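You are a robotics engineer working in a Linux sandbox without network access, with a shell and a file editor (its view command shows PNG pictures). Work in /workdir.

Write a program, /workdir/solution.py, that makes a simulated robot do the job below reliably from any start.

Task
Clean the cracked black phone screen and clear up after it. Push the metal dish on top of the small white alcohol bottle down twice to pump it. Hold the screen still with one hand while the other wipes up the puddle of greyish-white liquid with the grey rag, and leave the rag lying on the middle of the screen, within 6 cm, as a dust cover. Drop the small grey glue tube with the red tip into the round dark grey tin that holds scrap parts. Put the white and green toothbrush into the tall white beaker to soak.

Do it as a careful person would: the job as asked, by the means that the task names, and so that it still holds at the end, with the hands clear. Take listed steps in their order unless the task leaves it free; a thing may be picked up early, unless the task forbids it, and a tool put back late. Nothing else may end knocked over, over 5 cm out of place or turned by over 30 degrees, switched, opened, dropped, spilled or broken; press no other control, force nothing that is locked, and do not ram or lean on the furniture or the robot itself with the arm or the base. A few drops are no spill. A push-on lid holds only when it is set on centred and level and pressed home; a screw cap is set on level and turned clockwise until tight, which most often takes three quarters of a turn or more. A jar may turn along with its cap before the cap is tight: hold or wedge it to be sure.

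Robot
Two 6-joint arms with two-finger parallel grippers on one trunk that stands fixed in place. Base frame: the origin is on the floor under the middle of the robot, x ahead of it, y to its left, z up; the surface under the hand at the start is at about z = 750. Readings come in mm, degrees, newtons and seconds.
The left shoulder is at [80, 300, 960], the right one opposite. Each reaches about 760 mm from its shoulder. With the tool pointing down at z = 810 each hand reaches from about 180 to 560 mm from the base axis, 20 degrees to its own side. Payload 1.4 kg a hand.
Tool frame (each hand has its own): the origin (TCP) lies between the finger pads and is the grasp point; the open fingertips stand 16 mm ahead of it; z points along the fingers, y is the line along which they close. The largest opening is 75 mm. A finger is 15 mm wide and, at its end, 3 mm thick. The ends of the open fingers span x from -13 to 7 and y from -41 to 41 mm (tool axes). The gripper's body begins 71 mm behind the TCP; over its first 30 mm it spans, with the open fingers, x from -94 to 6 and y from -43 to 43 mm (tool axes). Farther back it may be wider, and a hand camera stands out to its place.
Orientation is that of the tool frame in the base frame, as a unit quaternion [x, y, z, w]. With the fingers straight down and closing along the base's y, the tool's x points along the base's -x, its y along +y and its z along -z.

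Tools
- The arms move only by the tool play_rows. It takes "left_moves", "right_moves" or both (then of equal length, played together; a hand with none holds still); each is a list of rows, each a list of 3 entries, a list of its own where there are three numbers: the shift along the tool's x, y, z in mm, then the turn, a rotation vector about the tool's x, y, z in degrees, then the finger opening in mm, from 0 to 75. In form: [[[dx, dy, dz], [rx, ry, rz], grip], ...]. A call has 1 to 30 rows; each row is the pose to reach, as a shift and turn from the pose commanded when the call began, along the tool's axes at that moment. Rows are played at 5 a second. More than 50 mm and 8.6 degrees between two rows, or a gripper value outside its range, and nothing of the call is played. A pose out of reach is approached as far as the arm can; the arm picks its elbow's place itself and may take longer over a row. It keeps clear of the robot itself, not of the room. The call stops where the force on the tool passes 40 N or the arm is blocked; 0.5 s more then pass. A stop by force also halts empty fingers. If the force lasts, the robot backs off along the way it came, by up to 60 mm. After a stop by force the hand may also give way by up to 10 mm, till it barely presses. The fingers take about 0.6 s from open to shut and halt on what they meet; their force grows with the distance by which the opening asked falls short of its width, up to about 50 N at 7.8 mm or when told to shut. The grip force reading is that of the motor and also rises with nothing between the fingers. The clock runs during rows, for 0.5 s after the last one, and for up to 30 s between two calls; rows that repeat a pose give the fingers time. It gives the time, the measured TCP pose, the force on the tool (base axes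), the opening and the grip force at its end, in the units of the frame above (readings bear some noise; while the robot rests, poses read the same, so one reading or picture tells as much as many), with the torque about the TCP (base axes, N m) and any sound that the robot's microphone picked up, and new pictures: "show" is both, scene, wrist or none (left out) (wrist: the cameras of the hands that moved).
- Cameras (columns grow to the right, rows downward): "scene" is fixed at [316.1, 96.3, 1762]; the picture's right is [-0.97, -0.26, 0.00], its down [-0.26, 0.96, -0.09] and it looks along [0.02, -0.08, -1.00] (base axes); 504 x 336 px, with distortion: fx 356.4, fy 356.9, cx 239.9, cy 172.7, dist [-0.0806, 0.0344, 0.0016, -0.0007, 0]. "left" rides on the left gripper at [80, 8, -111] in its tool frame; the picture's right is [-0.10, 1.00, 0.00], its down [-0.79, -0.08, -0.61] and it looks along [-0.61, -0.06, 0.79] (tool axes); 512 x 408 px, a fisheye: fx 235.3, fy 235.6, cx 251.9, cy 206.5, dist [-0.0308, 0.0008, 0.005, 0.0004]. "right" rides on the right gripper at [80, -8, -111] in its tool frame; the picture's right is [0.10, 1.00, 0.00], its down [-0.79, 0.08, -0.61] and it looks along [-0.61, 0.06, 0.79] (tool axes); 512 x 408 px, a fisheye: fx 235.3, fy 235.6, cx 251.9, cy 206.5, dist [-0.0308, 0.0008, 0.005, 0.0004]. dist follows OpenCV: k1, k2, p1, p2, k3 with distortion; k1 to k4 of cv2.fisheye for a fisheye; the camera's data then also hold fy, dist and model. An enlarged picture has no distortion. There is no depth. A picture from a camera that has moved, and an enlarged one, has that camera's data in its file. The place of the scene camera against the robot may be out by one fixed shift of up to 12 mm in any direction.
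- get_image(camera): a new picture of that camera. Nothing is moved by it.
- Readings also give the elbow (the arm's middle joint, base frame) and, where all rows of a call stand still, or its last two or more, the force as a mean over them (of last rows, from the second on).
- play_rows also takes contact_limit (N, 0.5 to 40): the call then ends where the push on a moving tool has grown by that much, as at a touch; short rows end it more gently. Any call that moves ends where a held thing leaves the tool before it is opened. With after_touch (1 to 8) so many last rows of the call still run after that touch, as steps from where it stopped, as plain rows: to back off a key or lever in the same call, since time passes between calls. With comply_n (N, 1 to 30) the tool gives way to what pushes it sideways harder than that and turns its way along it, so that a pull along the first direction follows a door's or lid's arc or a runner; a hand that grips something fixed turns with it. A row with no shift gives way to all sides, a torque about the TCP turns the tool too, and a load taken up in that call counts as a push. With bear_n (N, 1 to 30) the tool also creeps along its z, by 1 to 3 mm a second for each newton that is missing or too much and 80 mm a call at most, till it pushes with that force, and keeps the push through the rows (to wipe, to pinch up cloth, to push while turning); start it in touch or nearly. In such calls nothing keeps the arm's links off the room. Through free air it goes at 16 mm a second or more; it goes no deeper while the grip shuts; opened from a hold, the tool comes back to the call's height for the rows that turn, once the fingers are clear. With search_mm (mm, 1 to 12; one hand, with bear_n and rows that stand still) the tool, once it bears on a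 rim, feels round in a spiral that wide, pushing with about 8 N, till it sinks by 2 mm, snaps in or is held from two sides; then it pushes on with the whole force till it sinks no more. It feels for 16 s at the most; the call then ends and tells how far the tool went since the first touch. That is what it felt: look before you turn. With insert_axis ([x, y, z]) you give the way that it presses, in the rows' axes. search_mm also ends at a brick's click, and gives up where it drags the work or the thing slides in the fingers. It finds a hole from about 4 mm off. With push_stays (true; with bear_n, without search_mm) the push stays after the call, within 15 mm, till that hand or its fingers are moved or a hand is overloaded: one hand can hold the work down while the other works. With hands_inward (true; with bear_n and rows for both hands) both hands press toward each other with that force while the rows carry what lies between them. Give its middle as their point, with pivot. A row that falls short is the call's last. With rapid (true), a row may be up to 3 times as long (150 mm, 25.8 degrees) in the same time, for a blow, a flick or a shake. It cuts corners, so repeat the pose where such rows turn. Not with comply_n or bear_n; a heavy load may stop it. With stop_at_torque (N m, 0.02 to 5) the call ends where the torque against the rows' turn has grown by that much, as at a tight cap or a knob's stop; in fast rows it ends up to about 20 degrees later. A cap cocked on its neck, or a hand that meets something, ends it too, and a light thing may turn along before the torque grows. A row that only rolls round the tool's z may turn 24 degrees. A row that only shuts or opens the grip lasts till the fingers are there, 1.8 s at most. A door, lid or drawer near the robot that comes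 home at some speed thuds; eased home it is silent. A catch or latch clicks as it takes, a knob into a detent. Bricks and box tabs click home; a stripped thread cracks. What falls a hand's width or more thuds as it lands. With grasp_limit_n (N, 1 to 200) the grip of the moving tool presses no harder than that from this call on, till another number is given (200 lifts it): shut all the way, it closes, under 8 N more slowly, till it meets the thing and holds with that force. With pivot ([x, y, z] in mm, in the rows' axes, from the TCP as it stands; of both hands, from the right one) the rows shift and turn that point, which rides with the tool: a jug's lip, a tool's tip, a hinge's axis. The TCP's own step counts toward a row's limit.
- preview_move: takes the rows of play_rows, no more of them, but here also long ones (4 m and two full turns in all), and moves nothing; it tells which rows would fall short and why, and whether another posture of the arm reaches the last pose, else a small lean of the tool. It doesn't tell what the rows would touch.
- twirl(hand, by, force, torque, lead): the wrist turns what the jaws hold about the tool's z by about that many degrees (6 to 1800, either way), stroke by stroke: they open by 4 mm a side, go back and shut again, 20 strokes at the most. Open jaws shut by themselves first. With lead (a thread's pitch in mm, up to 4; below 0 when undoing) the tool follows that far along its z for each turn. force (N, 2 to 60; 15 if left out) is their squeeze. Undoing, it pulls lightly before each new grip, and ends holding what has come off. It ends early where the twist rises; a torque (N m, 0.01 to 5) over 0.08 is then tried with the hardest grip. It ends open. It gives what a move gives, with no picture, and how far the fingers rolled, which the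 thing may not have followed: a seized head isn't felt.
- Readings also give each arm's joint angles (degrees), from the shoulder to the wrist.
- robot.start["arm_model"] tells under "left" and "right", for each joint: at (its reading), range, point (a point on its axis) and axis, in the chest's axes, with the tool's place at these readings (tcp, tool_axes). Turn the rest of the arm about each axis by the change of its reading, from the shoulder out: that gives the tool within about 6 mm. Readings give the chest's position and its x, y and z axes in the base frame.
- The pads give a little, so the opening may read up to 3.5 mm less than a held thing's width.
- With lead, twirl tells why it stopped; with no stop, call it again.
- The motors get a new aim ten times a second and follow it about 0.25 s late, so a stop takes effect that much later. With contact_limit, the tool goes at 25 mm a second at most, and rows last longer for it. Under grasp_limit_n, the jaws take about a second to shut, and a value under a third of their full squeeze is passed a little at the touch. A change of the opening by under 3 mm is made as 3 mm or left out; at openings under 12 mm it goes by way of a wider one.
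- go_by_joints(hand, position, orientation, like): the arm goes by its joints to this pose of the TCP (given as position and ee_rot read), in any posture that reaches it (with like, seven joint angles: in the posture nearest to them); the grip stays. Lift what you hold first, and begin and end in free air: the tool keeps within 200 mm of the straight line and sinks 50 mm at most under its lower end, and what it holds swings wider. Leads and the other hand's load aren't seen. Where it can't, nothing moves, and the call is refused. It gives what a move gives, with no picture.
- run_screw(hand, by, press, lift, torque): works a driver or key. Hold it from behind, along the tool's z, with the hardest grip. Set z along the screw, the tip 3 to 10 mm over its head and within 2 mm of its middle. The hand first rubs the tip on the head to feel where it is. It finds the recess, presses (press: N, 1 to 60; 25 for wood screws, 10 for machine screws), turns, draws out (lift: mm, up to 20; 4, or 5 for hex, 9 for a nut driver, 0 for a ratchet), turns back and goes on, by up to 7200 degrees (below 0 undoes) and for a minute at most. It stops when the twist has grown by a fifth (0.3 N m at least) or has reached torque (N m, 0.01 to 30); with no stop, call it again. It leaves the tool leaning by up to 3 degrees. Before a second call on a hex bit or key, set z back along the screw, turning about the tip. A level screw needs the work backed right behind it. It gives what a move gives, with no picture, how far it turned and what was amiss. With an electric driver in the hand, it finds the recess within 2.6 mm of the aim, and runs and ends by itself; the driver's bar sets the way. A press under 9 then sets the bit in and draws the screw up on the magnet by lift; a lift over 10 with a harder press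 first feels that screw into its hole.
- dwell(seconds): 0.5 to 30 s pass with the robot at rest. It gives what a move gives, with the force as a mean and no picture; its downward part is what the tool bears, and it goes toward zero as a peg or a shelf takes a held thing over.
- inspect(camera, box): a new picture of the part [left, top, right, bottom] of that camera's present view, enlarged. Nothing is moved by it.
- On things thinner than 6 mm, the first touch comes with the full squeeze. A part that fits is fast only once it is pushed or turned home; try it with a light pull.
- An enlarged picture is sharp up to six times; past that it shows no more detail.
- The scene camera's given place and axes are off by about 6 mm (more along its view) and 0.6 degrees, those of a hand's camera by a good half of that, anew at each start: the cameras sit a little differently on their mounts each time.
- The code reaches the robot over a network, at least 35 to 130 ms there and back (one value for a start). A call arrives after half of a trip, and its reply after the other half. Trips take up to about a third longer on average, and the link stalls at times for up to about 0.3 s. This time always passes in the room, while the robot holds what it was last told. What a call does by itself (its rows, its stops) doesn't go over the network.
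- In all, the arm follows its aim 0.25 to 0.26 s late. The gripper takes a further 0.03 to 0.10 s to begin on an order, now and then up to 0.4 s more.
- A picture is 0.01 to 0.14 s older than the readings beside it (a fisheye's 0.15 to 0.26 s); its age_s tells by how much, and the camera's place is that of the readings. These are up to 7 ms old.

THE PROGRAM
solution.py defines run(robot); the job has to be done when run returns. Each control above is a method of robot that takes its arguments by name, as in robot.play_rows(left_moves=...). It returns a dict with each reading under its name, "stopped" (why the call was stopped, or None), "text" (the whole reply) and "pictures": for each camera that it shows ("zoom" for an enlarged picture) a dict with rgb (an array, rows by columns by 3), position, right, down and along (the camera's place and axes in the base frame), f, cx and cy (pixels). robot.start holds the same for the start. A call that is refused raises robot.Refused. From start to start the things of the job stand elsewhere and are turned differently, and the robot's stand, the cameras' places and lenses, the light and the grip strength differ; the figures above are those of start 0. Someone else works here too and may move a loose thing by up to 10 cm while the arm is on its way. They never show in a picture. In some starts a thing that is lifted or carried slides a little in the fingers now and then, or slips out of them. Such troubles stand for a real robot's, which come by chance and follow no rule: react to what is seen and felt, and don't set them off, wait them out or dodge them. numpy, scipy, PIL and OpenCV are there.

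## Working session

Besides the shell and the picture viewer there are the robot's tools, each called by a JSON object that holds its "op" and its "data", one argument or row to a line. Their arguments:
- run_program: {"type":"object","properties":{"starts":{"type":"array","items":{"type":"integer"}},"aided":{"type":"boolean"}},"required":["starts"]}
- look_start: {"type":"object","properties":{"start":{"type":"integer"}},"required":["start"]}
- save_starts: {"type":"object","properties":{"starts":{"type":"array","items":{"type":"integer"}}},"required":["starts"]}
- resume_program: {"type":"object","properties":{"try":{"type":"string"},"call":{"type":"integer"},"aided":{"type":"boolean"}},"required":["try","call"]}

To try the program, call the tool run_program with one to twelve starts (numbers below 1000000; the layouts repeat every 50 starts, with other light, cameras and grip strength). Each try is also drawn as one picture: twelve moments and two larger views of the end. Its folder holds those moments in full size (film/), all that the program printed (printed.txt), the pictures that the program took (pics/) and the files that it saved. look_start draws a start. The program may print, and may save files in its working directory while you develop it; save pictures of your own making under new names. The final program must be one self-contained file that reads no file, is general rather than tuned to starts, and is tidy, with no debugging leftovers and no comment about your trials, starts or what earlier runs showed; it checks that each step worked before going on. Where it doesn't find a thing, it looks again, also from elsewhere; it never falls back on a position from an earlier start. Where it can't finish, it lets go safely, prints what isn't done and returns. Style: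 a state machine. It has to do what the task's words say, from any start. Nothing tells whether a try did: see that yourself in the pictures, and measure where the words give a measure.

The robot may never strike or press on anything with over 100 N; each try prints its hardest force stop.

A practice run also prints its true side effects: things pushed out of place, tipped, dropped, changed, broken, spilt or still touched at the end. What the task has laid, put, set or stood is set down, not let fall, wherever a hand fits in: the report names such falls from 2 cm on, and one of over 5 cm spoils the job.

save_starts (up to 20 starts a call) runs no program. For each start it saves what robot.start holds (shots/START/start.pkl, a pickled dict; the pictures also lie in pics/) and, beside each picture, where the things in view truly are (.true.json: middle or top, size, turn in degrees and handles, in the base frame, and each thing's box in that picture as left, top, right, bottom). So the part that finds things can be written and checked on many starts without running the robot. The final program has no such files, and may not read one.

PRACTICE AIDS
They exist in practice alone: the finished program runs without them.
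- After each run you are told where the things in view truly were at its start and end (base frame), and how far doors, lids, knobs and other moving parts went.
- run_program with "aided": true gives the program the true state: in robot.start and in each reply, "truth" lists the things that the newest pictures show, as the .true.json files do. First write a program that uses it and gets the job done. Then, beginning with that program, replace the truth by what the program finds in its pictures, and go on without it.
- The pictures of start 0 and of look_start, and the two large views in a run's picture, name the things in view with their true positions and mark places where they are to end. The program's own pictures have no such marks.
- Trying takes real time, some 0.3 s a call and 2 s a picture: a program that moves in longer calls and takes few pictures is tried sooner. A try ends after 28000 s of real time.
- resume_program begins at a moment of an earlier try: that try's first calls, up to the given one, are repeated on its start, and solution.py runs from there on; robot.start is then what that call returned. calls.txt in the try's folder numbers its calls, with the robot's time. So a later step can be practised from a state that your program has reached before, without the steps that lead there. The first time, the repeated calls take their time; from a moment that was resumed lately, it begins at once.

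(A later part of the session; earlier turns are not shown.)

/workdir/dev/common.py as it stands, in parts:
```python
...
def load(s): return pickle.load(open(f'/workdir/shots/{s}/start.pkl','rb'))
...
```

View /workdir/view/g1.png

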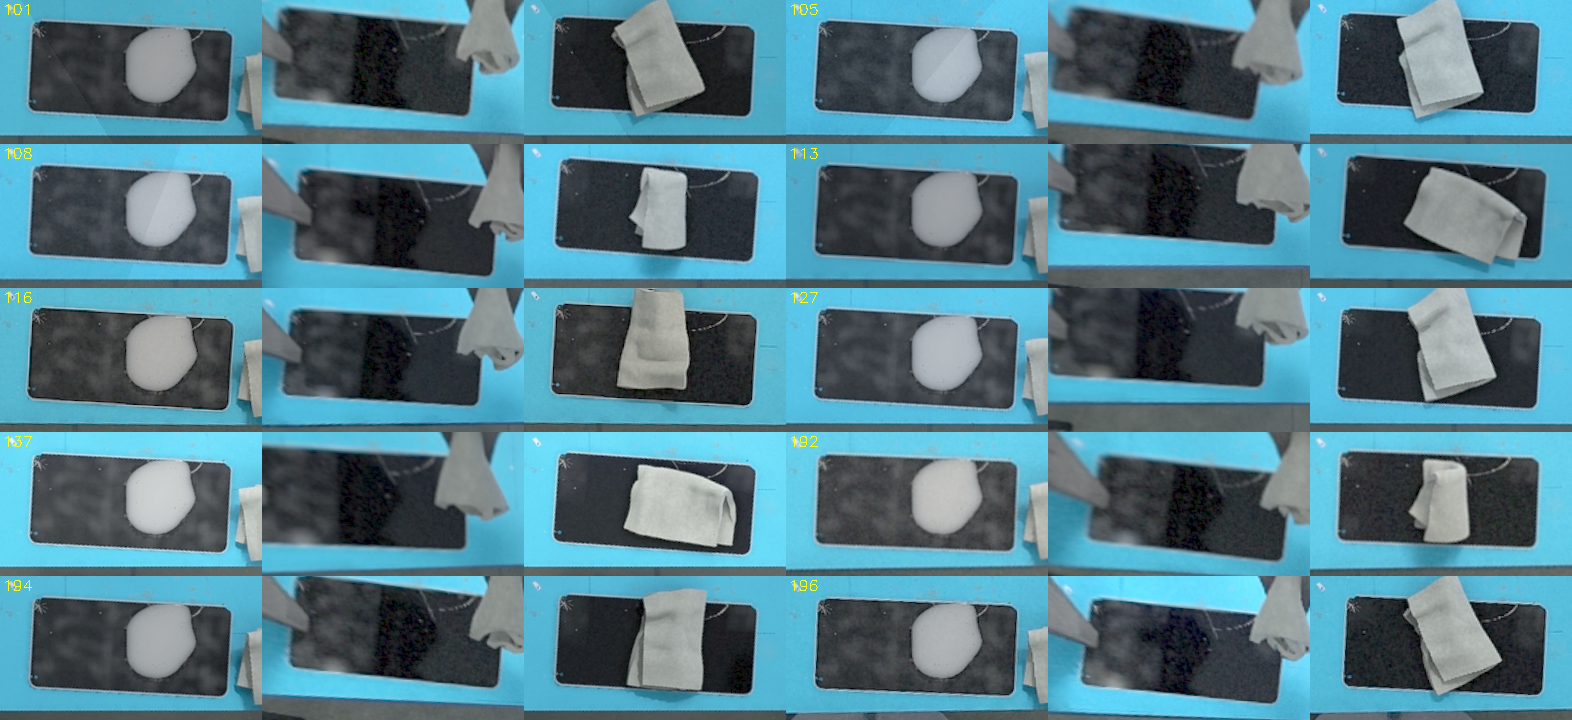

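```bash
cd /workdir; head -120 runs/037_start137/calls.txt | cut -c1-220; ls runs/037_start137/pics | grep -v zoom | grep png | head -40; cat src/p5_job.py | head -230
```

```text
1 3.4 s play_rows
2 6.6 s play_rows
3 6.7 s get_image
4 6.8 s inspect
5 6.9 s inspect
6 7.0 s inspect
7 7.1 s inspect
8 7.2 s inspect
9 7.3 s inspect
10 7.5 s inspect
11 7.6 s inspect
12 26.7 s play_rows
13 29.7 s play_rows
14 29.8 s get_image
15 38.3 s play_rows
16 41.3 s play_rows
17 41.4 s get_image
18 41.5 s inspect
19 41.6 s inspect
20 41.7 s inspect
21 41.8 s inspect
22 41.9 s inspect
23 42.0 s inspect
24 42.1 s inspect
25 42.2 s inspect
26 50.6 s play_rows
27 53.6 s play_rows
28 53.7 s get_image
29 61.6 s play_rows
30 64.6 s play_rows
31 64.7 s get_image
32 64.8 s inspect
33 64.9 s inspect
34 65.0 s inspect
35 65.1 s inspect
36 65.2 s inspect
37 65.3 s inspect
38 65.4 s inspect
39 65.5 s inspect
40 74.1 s play_rows
41 77.3 s play_rows
42 77.4 s get_image
43 80.3 s play_rows
44 80.4 s get_image
45 83.4 s play_rows
46 85.2 s play_rows
47 87.0 s play_rows
48 88.8 s play_rows
49 95.4 s play_rows
50 98.5 s play_rows
51 98.6 s get_image
52 98.7 s inspect
53 98.8 s inspect
54 98.9 s inspect
55 99.0 s inspect
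56 99.1 s inspect
57 99.2 s inspect
58 99.3 s inspect
59 99.4 s inspect
60 108.7 s play_rows
61 111.7 s play_rows
62 111.8 s get_image
63 119.7 s play_rows
64 122.7 s play_rows
65 122.8 s get_image
66 122.9 s inspect
67 123.1 s inspect
68 123.2 s inspect
69 123.3 s inspect
70 123.4 s inspect
71 123.5 s inspect
72 123.6 s inspect
73 123.7 s inspect
74 132.3 s play_rows
75 135.5 s play_rows
76 135.6 s get_image
77 143.4 s play_rows
78 146.4 s play_rows
79 146.5 s get_image
80 146.6 s inspect
81 146.7 s inspect
82 146.8 s inspect
83 146.9 s inspect
84 147.0 s inspect
85 147.1 s inspect
86 147.2 s inspect
87 147.3 s inspect
88 156.0 s play_rows
89 159.0 s play_rows
90 159.1 s get_image
91 161.9 s play_rows
92 162.0 s get_image
93 164.9 s play_rows
94 166.9 s play_rows
95 168.3 s play_rows
96 170.1 s play_rows
97 171.6 s play_rows
98 178.2 s play_rows
99 181.2 s play_rows
100 181.3 s get_image
101 181.4 s inspect
102 181.5 s inspect
103 181.6 s inspect
104 181.7 s inspect
105 181.8 s inspect
106 181.9 s inspect
107 182.0 s inspect
108 182.2 s inspect
109 191.3 s play_rows
110 194.3 s play_rows
111 194.4 s get_image
112 202.3 s play_rows
113 205.3 s play_rows
114 205.4 s get_image
115 205.5 s inspect
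116 205.6 s inspect
117 205.7 s inspect
118 205.8 s inspect
119 205.9 s inspect
120 206.1 s inspect
000_left.png
000_right.png
000_scene.png
004_scene.png
016_left.png
020_scene.png
032_left.png
036_scene.png
048_left.png
051_left.png
060_scene.png
072_left.png
076_scene.png
088_left.png
092_scene.png
104_left.png
106_left.png
116_scene.png
128_left.png
132_scene.png
144_left.png
147_scene.png
159_left.png
161_left.png
170_scene.png
181_left.png
185_scene.png
196_left.png
200_scene.png
211_left.png
213_left.png
224_right.png
226_right.png
235_left.png
237_left.png
240_left.png
287_left.png
288_right.png
298_scene.png
309_left.png
# --------------------------------------------------------------------------------------- the bench

class Bench:
    """What is known of the bench, and the ways to look at it and to move over it."""

    SHAPES = {"beaker": (BEAKER_RADIUS + 1, BEAKER_TOP), "dish": (BOTTLE_RADIUS, DISH_TOP),
              "tin": (TIN_RADIUS + 1, TABLE_Z + TIN_HEIGHT), "rag": (36, MAT_Z + 32)}

    def __init__(self, robot):
        self.link = Link(robot)
        self.left, self.right = Arm(self.link, "left"), Arm(self.link, "right")
        self.things, self.charts, self.camera_lift = {}, None, 0.0
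        self.front = BENCH[0, 0]  # the x of the bench's front edge
        self.puddle = np.zeros((0, 2))  # in the screen's frame
        self.aimed, self.shunned = None, []  # the pose last closed in on, and those at which a hand was hindered

    # -- seeing

    def scene_view(self, picture):
        view = View(picture)
        view.position[2] += self.camera_lift
        return view

    def clear_views(self):
        """With the hands out of its way, the scene camera's picture and enlarged ones that cover the work area."""
        for arm in (self.left, self.right):
            self.park(arm)
        whole = self.scene_view(self.link.call("get_image", camera="scene")["pictures"]["scene"])
        size = np.array(whole.rgb.shape[1::-1])
        tile = np.round(size / 3)
        pixels = whole.project(box_points(np.arange(*WORK_AREA[:, 0], 15), np.arange(*WORK_AREA[:, 1], 15), [TABLE_Z]))
        low, high = np.maximum(pixels.min(0) - 4, 0), np.minimum(pixels.max(0) + 4, size)
        counts = np.maximum(np.ceil((high - low - 8) / (tile - 8)), 1).astype(int)
        views = [whole]
        for corner in itertools.product(*map(np.linspace, low, high - tile, counts)):
            corner = np.clip(np.round(corner), 0, size - tile)
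            if np.all((pixels > corner + 6) & (pixels < corner + tile - 6), 1).sum() > 12:
                box = [int(value) for value in (*corner, *(corner + tile))]
                views.append(self.scene_view(self.link.call("inspect", camera="scene", box=box)["pictures"]["zoom"]))
        return views

    def outline(self, name):
        """Corners of a convex body round a tall thing."""
        radius, top = self.SHAPES[name]
        return np.concatenate([circle(at_height(self.things[name].place, z), radius + 2) for z in (TABLE_Z, top)])

    def spot(self, name, views, area):
        """Looks for a thing in these views, leaving out what may pass for it, and notes where it is."""
        lookalikes = {"rag": ("beaker", "dish"), "tin": ("beaker",), "dish": ("beaker",)}.get(name, ())
        hidden = [self.outline(other) for other in lookalikes if other in self.things]
        found = self.spot_rag(views, area, hidden) if name == "rag" else FINDERS[name](views, area, hidden)
        trace("spot", name, found)
        if found:
            self.things[name] = found
        return found

    def spot_rag(self, views, area, hidden):
        """The robot's grey foot and the puddle look much like the rag. The foot lies beyond the bench's edge; the
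        puddle counts only if the rag lay on it or shows nowhere else."""
        find = partial(find_rag, views, np.array([np.maximum(area[0], [self.front - 5, -np.inf]), area[1]]))
        if not len(self.puddle):
            return find(hidden)
        puddle = np.array([self.things["screen"].point(*place) for place in self.puddle])
        on_it = area is BENCH or "rag" in self.things and apart(puddle, self.things["rag"].place).min() < 10
        return find(hidden + [puddle]) or (find(hidden) if on_it else None)

    def sight(self, name, views):
        """Looks for a thing where it was, and then farther round."""
        place = self.things[name].place
        return (self.spot(name, views, around(place, SIZES[name] + 25))
                or self.spot(name, views, around(place, SIZES[name] + 125)))

    def search(self, name):
        """Looks for a thing all over the bench: with the scene camera, then with the hands' cameras."""
        views = self.clear_views()
        if name != "beaker":
            self.spot("beaker", views, BENCH)
        if self.spot(name, views, BENCH):
            return True
        for arm in (self.left, self.right):
            for x, y, tilt in ((400, 230, 10), (400, 60, 10), (560, 130, 45)):
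                self.travel(arm, np.array([x, y * arm.side, 950.0]), attitude(arm.bearing([x, y * arm.side, 0]), tilt))
                if self.spot(name, [arm.look(self.charts)], BENCH):
                    self.things[name].sure = False
                    return True
            self.park(arm)
        return False

    def locate(self, name, anew=False):
        if (anew or name not in self.things) and not self.search(name):
            raise Trouble(f"the {name} is nowhere to be seen")
        return self.things[name]

    def make_charts(self):
        """Finds the things with the scene camera, whose height the screen's known length corrects."""
        first, views = self.link.robot.start, self.clear_views()
        if self.spot("screen", views, BENCH):
            height = views[0].position[2] - SCREEN_Z
            lift = height / screen_scale(views, self.things["screen"]) - height
            self.camera_lift += lift
            for view in views:
                view.position[2] += lift
        self.front = Plan(views, BENCH, MAT_Z, 1.25).front()
        for name in FINDERS:
            if self.spot(name, views, BENCH) and name == "screen":
                self.puddle = wet_spots([views], self.things["screen"])
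        tall = [self.outline(name) for name in self.SHAPES if name in self.things]
        self.charts = [Chart(views, 2.5, 8, 7, tall), Chart(views, 1.25, 10, 13, tall)]
        now, self.link.readings = self.link.readings, first
        for arm in (self.left, self.right):
            arm.learn(self.charts, arm.view(first["pictures"][arm.name]))
        self.link.readings = now

    # -- moving

    def obstacles(self, but=None):
        return [(self.things[name].place, *shape) for name, shape in self.SHAPES.items()
                if name in self.things and name != but]

    def raised(self, arm, position, axes, level):
        """A pose within reach at that level, as nearly over this one as can be."""
        bearing = arm.bearing(position)
        for back, tilt in sorted(itertools.product(range(0, 130, 20), (0, 12, 24, 36)), key=sum):
            pose = at_height(position - back * heading(bearing), level), turn(-tilt * heading(bearing + 90)) @ axes
            if arm.reaches(*pose):
                return pose
        return position, axes

    def travel(self, arm, position, axes):
        """Goes to a pose by a way that is high enough for the hand and its load to clear what stands on the bench."""
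        points, routes = np.r_[hand_points(max(arm.opening(), arm.grip)), arm.load], []
        start, goal = arm.pose(), (position, axes)
        for level in min(start[0][2], position[2]) + np.arange(0, 260, 25):
            ends = [self.raised(arm, *end, level) if level > end[0][2] + 5 else end for end in (start, goal)]
            way = [arm.pose(joints) for joints in arm.path(*ends[1], 45, arm.solve(*ends[0]))]
            swept = np.concatenate([place + points @ facing.T for place, facing in ends + way])
            routes.append((min(clearance(swept, self.obstacles()), swept[:, 2].min() - MAT_Z - 10), ends))
            if routes[-1][0] > 25:
                break
        gap, ends = max(routes, key=lambda route: route[0])
        trace("travel", arm.name, position, "levels", len(routes), "gap", gap)
        if gap < 10:
            raise Trouble(f"the {arm.name} hand has no clear way")
        for stop in [end for end in ends if end is not start and end is not goal] + [goal]:
            arm.move(*stop)

    def park(self, arm):
        place = np.array([300.0, 325.0 * arm.side, 1080.0])
        if np.linalg.norm(arm.pose()[0] - place) > 30:
            self.travel(arm, place, attitude(0, 35))

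    def best(self, arm, thing, options, lift):
        """Of (merit, reach) pairs, the best reach that the arm can take up, also from that much higher, or None.

        A nearly straight elbow counts against a reach, because the arm settles badly there; so does being
        like one that was hindered before."""
        chosen, highest = None, -np.inf
        for merit, reach in sorted(options, key=lambda option: -option[0]):
            if merit < highest:
                break
            position, axes = reach.pose(thing)
            if arm.reaches(position, axes) and arm.reaches(*reach.pose(thing, lift)):
                merit -= 0.6 * max(56 - arm.aim(position, axes)[2], 0)
                merit -= 15 * sum(apart(position, place) < 30 and np.linalg.norm(turn_of(axes @ facing.T)) < 12
                                  for place, facing in self.shunned)
                if merit > highest:
                    chosen, highest = reach, merit
        trace("best", highest, chosen and (chosen.offset, chosen.opening, arm.aim(*chosen.pose(thing))))
        return chosen

    def close_in(self, arm, name, plan, high, low, beside=None):
        """Brings the hand low over a thing, finding it anew on the way down; gives the reach that plan chose.

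        If the thing, or the one beside it, has been moved, the way is planned again."""
        names, missed = [name] + [beside] * (beside in self.things), 0
        for _ in range(5):
            planned = {each: self.locate(each) for each in names}
            reach = plan(planned[name])
            if reach is None:
                raise Trouble(f"the {arm.name} hand has no room at the {name}")
            self.aimed = reach.pose(planned[name])
            arm.grip = arm.grip if len(arm.load) else reach.opening
            self.travel(arm, *reach.pose(planned[name], high))
            for lift in (high, low):
                if lift == low:
                    arm.move(*reach.pose(self.things[name], low), stride=20)
                view = arm.look(self.charts)
                seen = [self.sight(each, [view]) for each in names][0]
                if not all(self.things[each].stays(planned[each], reach.aligned) for each in names):
                    break
                if not seen and not planned[name].sure:
                    raise Trouble(f"the {name} does not show from close by")
                if not seen and missed < 1 + (lift == high):
                    missed += 1
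                    self.locate(name, anew=lift == high)
                    break
            else:
                return reach
        raise Trouble(f"the {arm.name} hand could not close in on the {name}")

    def put_back(self, arm):
        position, axes, opening = arm.taken_at
        self.travel(arm, position + 45 * UP, axes)
        with suppress(Trouble):
            arm.move(position + 2 * UP, axes, stride=10)
        arm.release(opening)
        arm.rise(45)

    # -- planning

    def plan_pump(self, arm, dish):
        """The dish lies far out behind the beaker: the hand comes in on a slant, with its flat side down, and
        presses a little off the middle if that gives it more room."""
        bearing, rolls, options = arm.bearing(dish.place), (-120, -110, -100, -90, -75, 75, 90, 105), []
        for swing, tilt, roll, aside in itertools.product(range(-35, 26, 5), range(25, 76, 5), rolls, (0, 8)):
            axes = attitude(bearing + swing * arm.side, tilt, 0, roll * arm.side)
            reach = Reach(aside * heading(bearing + 120 * arm.side), DISH_TOP - DISH_STROKE, axes)
            gap = clearance(reach.points(dish), self.obstacles("dish"))
            if gap > 5:
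                awkward = 0.2 * tilt + 0.1 * abs(swing) + 0.05 * abs(abs(roll) - 90) + 0.4 * aside
                options.append((min(gap, 22) - awkward, reach))
        return self.best(arm, dish, options, 75)

    def plan_hold(self, arm, screen):
        """Shut fingers on the arm's own end of the screen, with the hand leaning away from the one that wipes."""
        options = []
        for tilt, spin in itertools.product((0, 10, 20, 30), (0, -15, 15)):
            axes = attitude(spin - 90, tilt, -28 * arm.side)
            options.append((-tilt - abs(spin), Reach(64 * arm.side * heading(0), SCREEN_Z, axes, 0, True)))
        return self.best(arm, screen, options, 70)
```

```bash
cd /workdir; sed -n 230,480p src/p5_job.py; grep -n "def find_dish" -A60 src/p3*.py
```

```text
        return self.best(arm, screen, options, 70)

    def plan_wipe(self, arm, screen):
        """The wiping hand leans away from the one that holds, and tilts forward if the far lane is hard to reach."""
        corner = np.array([-18 * arm.side, -26, 0])
        options = [(-0.4 * tilt, Reach(corner, SCREEN_Z, attitude(-90, tilt, -12 * arm.side), 0, True))
                   for tilt in (0, 6, 12, 18)]
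        reach = self.best(arm, screen, options, 30)
        if reach is None:
            raise Trouble(f"the {arm.name} hand cannot reach over the screen")
        return reach.axes

    def plan_rag(self, arm, rag):
        """The fingers close across the rag's shorter side. If it has flopped open they take it toward the end that
        will point away from the robot, so that little of it trails over the small parts beyond the screen."""
        options, excess = [], np.clip(rag.length - 62, 0, 16) * heading(rag.yaw)
        for spin, tilt in itertools.product(range(0, 360, 15), (0, 8, 16)):
            reach = Reach(excess * np.cos(np.radians(spin)), MAT_Z + 8, attitude(rag.yaw + spin, tilt), 62)
            gap = clearance(reach.points(rag), self.obstacles("rag"))
            if gap > 5:
                merit = 10 * np.cos(np.radians(2 * spin)) + 7 * heading(rag.yaw + spin)[0] - 0.5 * tilt
                options.append((merit, reach))
        return self.best(arm, rag, options, 75)

    def plan_tube(self, tube):
        """Right beside the tin the fingers open less or lean, and their slanting backs may graze it.

        At the bench's edge the hand leans so that the outer finger closes above that edge."""
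        options, at_edge = [], tube.place[0] < self.front + 30
        grips = itertools.product((-24, -19, -14, -8, -2), (0, 180), (-10, 0, 10, 20, 30), (30, 22, 15), (-10, 0, 10))
        for along, flip, tilt, opening, lean in grips:
            reach = pinch(along, TABLE_Z, flip, tilt, opening, lean)
            gap = clearance(reach.points(tube), self.obstacles())
            if gap > -6:
                wanted = np.clip(-16 * at_edge * heading(tube.yaw + flip + 90)[0], -10, 10)
                awkward = 0.15 * abs(tilt) + 0.03 * (along + 8) ** 2 + 0.04 * (30 - opening) ** 2
                options.append((min(gap, 14) + min(gap, 2) - awkward - 0.55 * abs(lean - wanted), reach))
        return self.best(self.left, tube, options, 75)

    def plan_tin(self, tin):
        """The held tube lies level in the middle of the tin, just over the parts in it."""
        arm, options = self.left, []
        for spin in range(0, 360, 15):
            axes = turn(spin * UP) @ arm.taken_at[1]
            middle = axes @ (arm.load.mean(0) - FINGER_TIP * UP)
            reach = Reach(-0.75 * middle, TABLE_Z + 21 - middle[2], axes, 18)
            gap = clearance(reach.points(tin), self.obstacles("tin"))
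            if gap > 5:
                facing = -axes[:, 0] @ heading(arm.bearing(tin.place))
                options.append((min(gap, 25) + 5 * facing, reach))
        return self.best(arm, tin, options, 80)

    def brush_reaches(self, brush, room, head_first):
        """Reaches for the brush with their merits. Only with its head toward the hand's camera, and the fingers
        slanting toward that head, can the wrist stand it on its head in the beaker."""
        if head_first:
            reaches = [(-0.3 * abs(along + 34) - 0.5 * abs(tilt + 20), pinch(along, MAT_Z + 1, 180, tilt, 36))
                       for along in (-40, -34, -28) for tilt in (-20, -12)]
        else:
            grips = itertools.product((-52, -20, -12, -6, 0, 26, 52), (0, 180), (0, 12, 24, 36), (-14, 0, 14))
            reaches = [(-0.008 * (along + 12) ** 2 - 0.005 * tilt ** 2 - abs(lean),
                        pinch(along, MAT_Z + 2.5, flip, tilt, 32, lean)) for along, flip, tilt, lean in grips]
        options = []
        for merit, reach in reaches:
            fingers = [brush.point(reach.offset[0] + a, b) for a in (-6, 6) for b in (-19, -14, 14, 19)]
            free, gap = room.free(np.array(fingers)).min(), room.clearance(reach.points(brush))
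            if clearance(reach.points(brush), self.obstacles()) > 6 and (free > 2 and gap > 40 or not head_first):
                options.append((merit + min(free, 6) + 0.3 * min(gap, 40), reach))
        return options

    def plan_brush(self, brush, room):
        return (self.best(self.right, brush, self.brush_reaches(brush, room, True), 75)
                or self.best(self.right, brush, self.brush_reaches(brush, room, False), 75))

    def plan_turn(self, brush, reach, room):
        """A free place where the brush can be laid down from this grip and taken again head first, if possible
        with no speck under its head or the fingertips."""
        arm, again = self.right, pinch(-34, MAT_Z, 180, -20, 36)
        places = box_points(np.arange(-160, 161, 8), np.arange(-160, 241, 8), [0]) + brush.place
        swept = box_points([-8, -3, 3, 8], [-20, -14, -8, 8, 14, 20], [0])
        touched = np.r_[swept + reach.offset, swept + again.offset, box_points([48, 58, BRUSH_HALF], [-5, 5], [0])]
        ranked = []
        for yaw in range(0, 360, 6):
            line = places[:, None] + np.linspace(-BRUSH_HALF, BRUSH_HALF, 15)[:, None] * heading(yaw)
            free = (room.free(line) - np.interp(range(15), [0, 2, 7, 9], [10, 21, 21, 8])).min(1)
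            askew = np.abs(np.abs((yaw - yaw_of((places - arm.kinematics.pivots[0]).T) + 180) % 360 - 180) - 90)
            merit = np.minimum(free, 14) - 0.02 * apart(places, brush.place) - 0.1 * askew
            merit += 1.5 * np.minimum(room.bare(places[:, None] + touched @ turn(yaw * UP).T).min(1), 7)
            ranked += [(merit[i], Thing(places[i], yaw)) for i in np.flatnonzero((free > 2) & (askew < 30))]
        roomy = (laid for _, laid in sorted(ranked, key=lambda entry: -entry[0])
                 if min(room.clearance(each.points(laid)) for each in (reach, again)) > 55)
        for laid in itertools.islice(roomy, 150):
            if (clearance(reach.points(laid), self.obstacles()) > 10
                    and arm.reaches(*reach.pose(laid)) and arm.reaches(*reach.pose(laid, 50))
                    and self.best(arm, laid, self.brush_reaches(laid, room, True), 75)):
                trace("lay at", laid, len(ranked))
                return laid
        raise Trouble("there is no free place to turn the brush on")

    def plan_soak(self, beaker):
        """The held brush stands steeply on its head in the beaker, leaning away from the hand."""
        arm, options = self.right, []
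        tail, head = arm.load[:4].mean(0), arm.load[4:].mean(0)
        wall = beaker.place, BEAKER_RADIUS - 1, BEAKER_TOP
        for swing, tilt in itertools.product(range(-30, 31, 10), range(40, 76, 4)):
            axes = attitude(arm.bearing(beaker.place) + swing, tilt)
            steepness = np.degrees(np.arcsin((axes @ (tail - head))[2] / (2 * BRUSH_HALF)))
            tips = axes @ (FINGER_TIP * UP - head)
            reach = Reach(0.6 * tips, BEAKER_FLOOR + 3 + tips[2], axes, 32)
            gap = clearance(reach.points(beaker), self.obstacles("beaker"), [wall])
            if gap > 3:
                options.append((min(gap, 16) - 0.6 * abs(steepness - 78) - 0.1 * abs(swing), reach))
        return self.best(arm, beaker, options, 135)


# ----------------------------------------------------------------------------------------- the job

class Job(Bench):
    """The state machine: each state is a method that does one step, checks it and names the next state.

    The job falls into parts, listed by their first states. After trouble the hands are freed and the part
    begins again."""

    TRIES = 4
    PARTS = {"survey": "look over the bench", "pump": "pump the alcohol bottle twice",
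             "clean_screen": "wipe up the puddle", "change_hands": "polish the end of the screen that was held",
             "cover_screen": "leave the rag on the middle of the screen",
             "take_tube": "drop the glue tube into the tin", "take_brush": "put the toothbrush into the beaker",
             "review": "clear the hands and check the bench"}
    HANDLED = {"pump": "dish", "clean_screen": "rag", "change_hands": "rag", "cover_screen": "rag",
               "take_tube": "tube", "take_brush": "brush"}

    def __init__(self, robot):
        super().__init__(robot)
        self.part, self.trouble, self.tries = None, None, Counter()
        self.done, self.undone = set(), {}
        self.strokes = 0
        self.wiper, self.holder, self.wiping_axes = None, None, None
        self.off_middle = 0.0  # how far from its middle the rag is held
        self.wiping_rounds, self.wiped, self.polished_by = 0, False, set()
        self.room, self.brush_reach, self.brush_turns = None, None, 0

    def work(self):
        state = "choose"
        while state != "end":
            trace("STATE", state)
            try:
                state = getattr(self, state)()
            except Exception as trouble:
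                trace("TROUBLE", trouble if isinstance(trouble, Trouble) else traceback.format_exc())
                state, self.trouble = "recover", trouble
        for part, reason in self.undone.items():
            print(f"Not done: {self.PARTS[part]} ({reason}).")
        if not self.undone:
            print("The job is done.")

    def choose(self):
        """Begins the first part that is neither done nor given up."""
        for part in self.PARTS:
            if part not in self.done and part not in self.undone:
                if self.tries[part] < self.TRIES and "survey" not in self.undone:
                    self.part = part
                    self.tries[part] += 1
                    return part
                self.undone[part] = self.trouble
        return "end"

    def tick_off(self):
        self.done.add(self.part)
        return "choose"

    def recover(self):
        for arm, step in itertools.product((self.right, self.left), (self.let_go, self.park)):
            with suppress(Exception):
                step(arm)
        self.things.pop(self.HANDLED.get(self.part), None)
        if isinstance(self.trouble, Hindered) and self.aimed:
            self.shunned.append(self.aimed)
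        return "choose"

    def let_go(self, arm):
        """Lifts a hand off the work and sets down what it still holds."""
        if arm.opening() < 1.5:
            arm.load = NOTHING
        if arm.tips()[2] < BEAKER_TOP + 30:
            with suppress(Trouble):
                arm.rise(45)
        if len(arm.load):
            self.put_back(arm)

    def survey(self):
        self.make_charts()
        self.locate("beaker")
        return "tick_off"

    # -- the pump

    def pump(self):
        arm = self.left if self.plan_pump(self.left, self.locate("dish")) else self.right
        reach = self.close_in(arm, "dish", partial(self.plan_pump, arm), 75, 44, beside="beaker")
        dish = self.things["dish"]
        while self.strokes < 2:
            arm.move(*reach.pose(dish, DISH_STROKE + 8), stride=12)
            arm.play(arm.path(*reach.pose(dish), 5), push=-6 * UP)
            depth = DISH_TOP - arm.tips()[2]
            if depth < DISH_STROKE + 1:
                with suppress(Trouble):  # a stop here only tells that the dish is home
                    arm.play(arm.path(*reach.pose(dish), 5), push=-7.5 * UP)
                depth = max(depth, DISH_TOP - arm.tips()[2])
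            trace("depth", depth, apart(arm.tips(), dish.place))
            if not 2 < depth < DISH_STROKE + 13 or apart(arm.tips(), dish.place) > DISH_RADIUS:
                raise Trouble("the fingers did not press the dish home")
            self.strokes += 1
            arm.rise(45)
        return "tick_off"

    # -- the screen

    def clean_screen(self):
        self.wiper, self.holder = self.right, self.left
        return "take_rag"

    def change_hands(self):
        """The left hand polishes the end that it held, while the right one holds the other end."""
        self.wiper, self.holder = self.left, self.right
        return "take_rag"

    def cover_screen(self):
        """The rag is taken up once more only if the wiping has not left it in its place."""
        return "tick_off" if self.rag_on_screen(self.clear_views()) else "clean_screen"

    def take_rag(self):
        arm = self.wiper
        self.wiping_axes = self.plan_wipe(arm, self.locate("screen"))
        reach = self.close_in(arm, "rag", partial(self.plan_rag, arm), 75, 38)
        arm.move(*reach.pose(self.things.pop("rag")), stride=10, within=4)
        (position, axes), self.off_middle = arm.pose(), np.linalg.norm(reach.offset)
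        arm.grasp(position + box_points([-32, 32 + 2 * self.off_middle], [-22, 22], [-8, 24]) @ axes.T, 200, 30)
        self.travel(arm, *self.over_screen(125, 0, 60))
        return "hold_screen"

    def hold_screen(self):
        arm = self.holder
        reach = self.close_in(arm, "screen", partial(self.plan_hold, arm), 70, 25)
        screen = self.things["screen"]
        arm.move(*reach.pose(screen, 5), stride=8)
        arm.play(arm.path(*reach.pose(screen), 2), push=-8 * UP)
        arm.look(self.charts)
        self.check_hold()
        self.travel(self.wiper, *self.over_screen(110, 0, 60))
        return "choose_rub"
173:def find_dish(views, area, hidden=()):
174-    plan = Plan(views, area, DISH_TOP, 0.8, hidden)
175-    for centre, quality in find_rims(plan, DISH_RADIUS):
176-        bottle = np.concatenate([disc(at_height(centre, z), 24, 30) for z in (765, 785, 805)])
177-        trace("dish", centre, quality, plan.share(plan.colours.brush, bottle), plan.share(plan.colours.pale, bottle), plan.share(plan.colours.other, disc(centre, 5, 20)))
178-        if (quality > 0.45 and plan.share(plan.colours.pale, bottle) > 0.6
179-                and plan.share(plan.colours.other, disc(centre, 5, 20)) > 0.85):
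180-            return Thing(centre)
181-    return None
182-
183-
184-def find_rag(views, area, hidden=()):
185-    """The thickest patch of one even grey tint that is no larger than the rag and lies on the mat or the screen."""
186-    plan = Plan(views, area, MAT_Z + 15, 1.0, hidden)
187-    glare = ndimage.binary_dilation(opened(plan.colours.light > 1.1, 3), iterations=4)
188-    grey = (cv2.GaussianBlur(plan.colours.pale, (0, 0), 1.0) > 0.5) & plan.seen & ~glare
189-    with_folds = ndimage.binary_fill_holes(cv2.morphologyEx(np.uint8(grey), cv2.MORPH_CLOSE, np.ones((5, 5), np.uint8)))
190-    dot = cv2.getStructuringElement(cv2.MORPH_ELLIPSE, (13, 13))
191-    count, labels = cv2.connectedComponents(cv2.morphologyEx(np.uint8(with_folds), cv2.MORPH_OPEN, dot))
192-    tint = np.log(plan.rgb + 5.0) @ [[-0.5, 1], [1, 0], [-0.5, -1]]
193-    best, thickest = None, 11.0
194-    for label in range(1, count):
195-        patch = np.uint8(labels == label)
196-        depth = cv2.distanceTransform(patch, cv2.DIST_L2, 5)
197-        core, border = grey & (depth > 3), (cv2.dilate(patch, np.ones((25, 25), np.uint8)) > patch) & plan.seen
198-        on_mat = plan.colours.mat[border].sum() > 0.6 * plan.colours.ground[border].sum()
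199-        if 900 < patch.sum() < 14000 and depth.max() > thickest and on_mat and np.hypot(*tint[core].std(0)) < 0.04:
200-            points = plan.points[patch > 0]
201-            longest = np.linalg.eigh(np.cov(points[:, :2].T))[1][:, 1]
202-            length = np.sqrt(12) * np.std(points[:, :2] @ longest)
203-            best, thickest = Thing(points.mean(0), yaw_of(longest), length), depth.max()
204-    return best
205-
206-
207-def wet_spots(looks, screen):
208-    """The places on the screen, in its own frame, that show greyish-white in every look that reaches them.
209-
210-    A lamp's glare lies elsewhere from each side, so it drops out."""
211-    wet, clean = False, False
212-    for views in looks:
213-        plan = Plan(views, around(screen.place, 100), SCREEN_Z, 1.0)
214-        inside = np.all(np.abs(screen.local(plan.points)) < SCREEN_HALF - 2.5, -1) & plan.seen
215-        inside &= ~ndimage.binary_dilation(opened(plan.colours.ground > 0.5, 3), iterations=4)
216-        pale = opened(inside & (plan.colours.pale > 0.5) & (plan.colours.light > 0.36), 2)
217-        wet, clean = wet | pale, clean | (inside & ~ndimage.binary_dilation(pale, iterations=2))
218-    return screen.local(plan.points[wet & ~clean])
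219-
220-
221-def colour_within(views, vessel, radius, colour):
222-    """The area of a colour that shows within a vessel's rim."""
223-    plan = Plan(views, around(vessel.place, radius + 10), vessel.place[2], 0.8)
224-    within = (apart(plan.points, vessel.place) < radius - 2) & plan.seen
225-    area = np.sum(getattr(plan.colours, colour)[within] > 0.5) * plan.step ** 2
226-    trace("within", colour, area)
227-    return area
228-
229-
230-class Room(Plan):
231-    """A plan of the bench that tells where there is room round the brush. Whatever is wide is taken to be tall."""
232-
233-    def __init__(self, views, brush, screen):
```

```bash
cd /workdir; python3 - <<'E'
import cv2, numpy as np, json
d='runs/037_start137/pics/'
n=['016','032','048','051','072','088','104','106','128','144','159','161']
ims=[]
for k in n:
    im=cv2.imread(d+k+'_left.png'); cv2.putText(im,k,(5,20),0,0.7,(0,255,255),2); ims.append(im)
    j=json.load(open(d+k+'_left.json')); print(k,{a:j[a] for a in j if a in('position','along')})
g=np.vstack([np.hstack(ims[i:i+4]) for i in (0,4,8)])
cv2.imwrite('view/p137.png',g)
E
ls runs/037_start137; ls runs/037_start137/film
```

```text
016 {'position': [259.0, -114.8, 1021.2], 'along': [0.6993, 0.0734, -0.7111]}
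032 {'position': [255.1, -113.9, 1025.2], 'along': [0.6988, 0.075, -0.7114]}
048 {'position': [256.3, -113.4, 1025.1], 'along': [0.7027, 0.0769, -0.7074]}
051 {'position': [256.6, -114.8, 992.7], 'along': [0.7059, 0.072, -0.7047]}
072 {'position': [257.3, -113.0, 1026.5], 'along': [0.7052, 0.0717, -0.7054]}
088 {'position': [253.3, -114.8, 1026.9], 'along': [0.7086, 0.0659, -0.7026]}
104 {'position': [252.5, -113.5, 1024.3], 'along': [0.7035, 0.0723, -0.7069]}
106 {'position': [255.6, -115.8, 991.3], 'along': [0.7002, 0.0743, -0.7101]}
128 {'position': [256.7, -113.4, 1024.3], 'along': [0.7064, 0.0792, -0.7034]}
144 {'position': [255.8, -113.8, 1025.9], 'along': [0.702, 0.0729, -0.7085]}
159 {'position': [255.6, -113.8, 1024.4], 'along': [0.7023, 0.0698, -0.7084]}
161 {'position': [256.0, -114.4, 993.8], 'along': [0.7028, 0.0771, -0.7072]}
calls.txt
film
film.png
pics
printed.txt
solution.py
00_0s.png
01_51s.png
02_95s.png
03_143s.png
04_191s.png
05_261s.png
06_310s.png
07_418s.png
08_568s.png
09_662s.png
10_749s.png
11_759s.png
```

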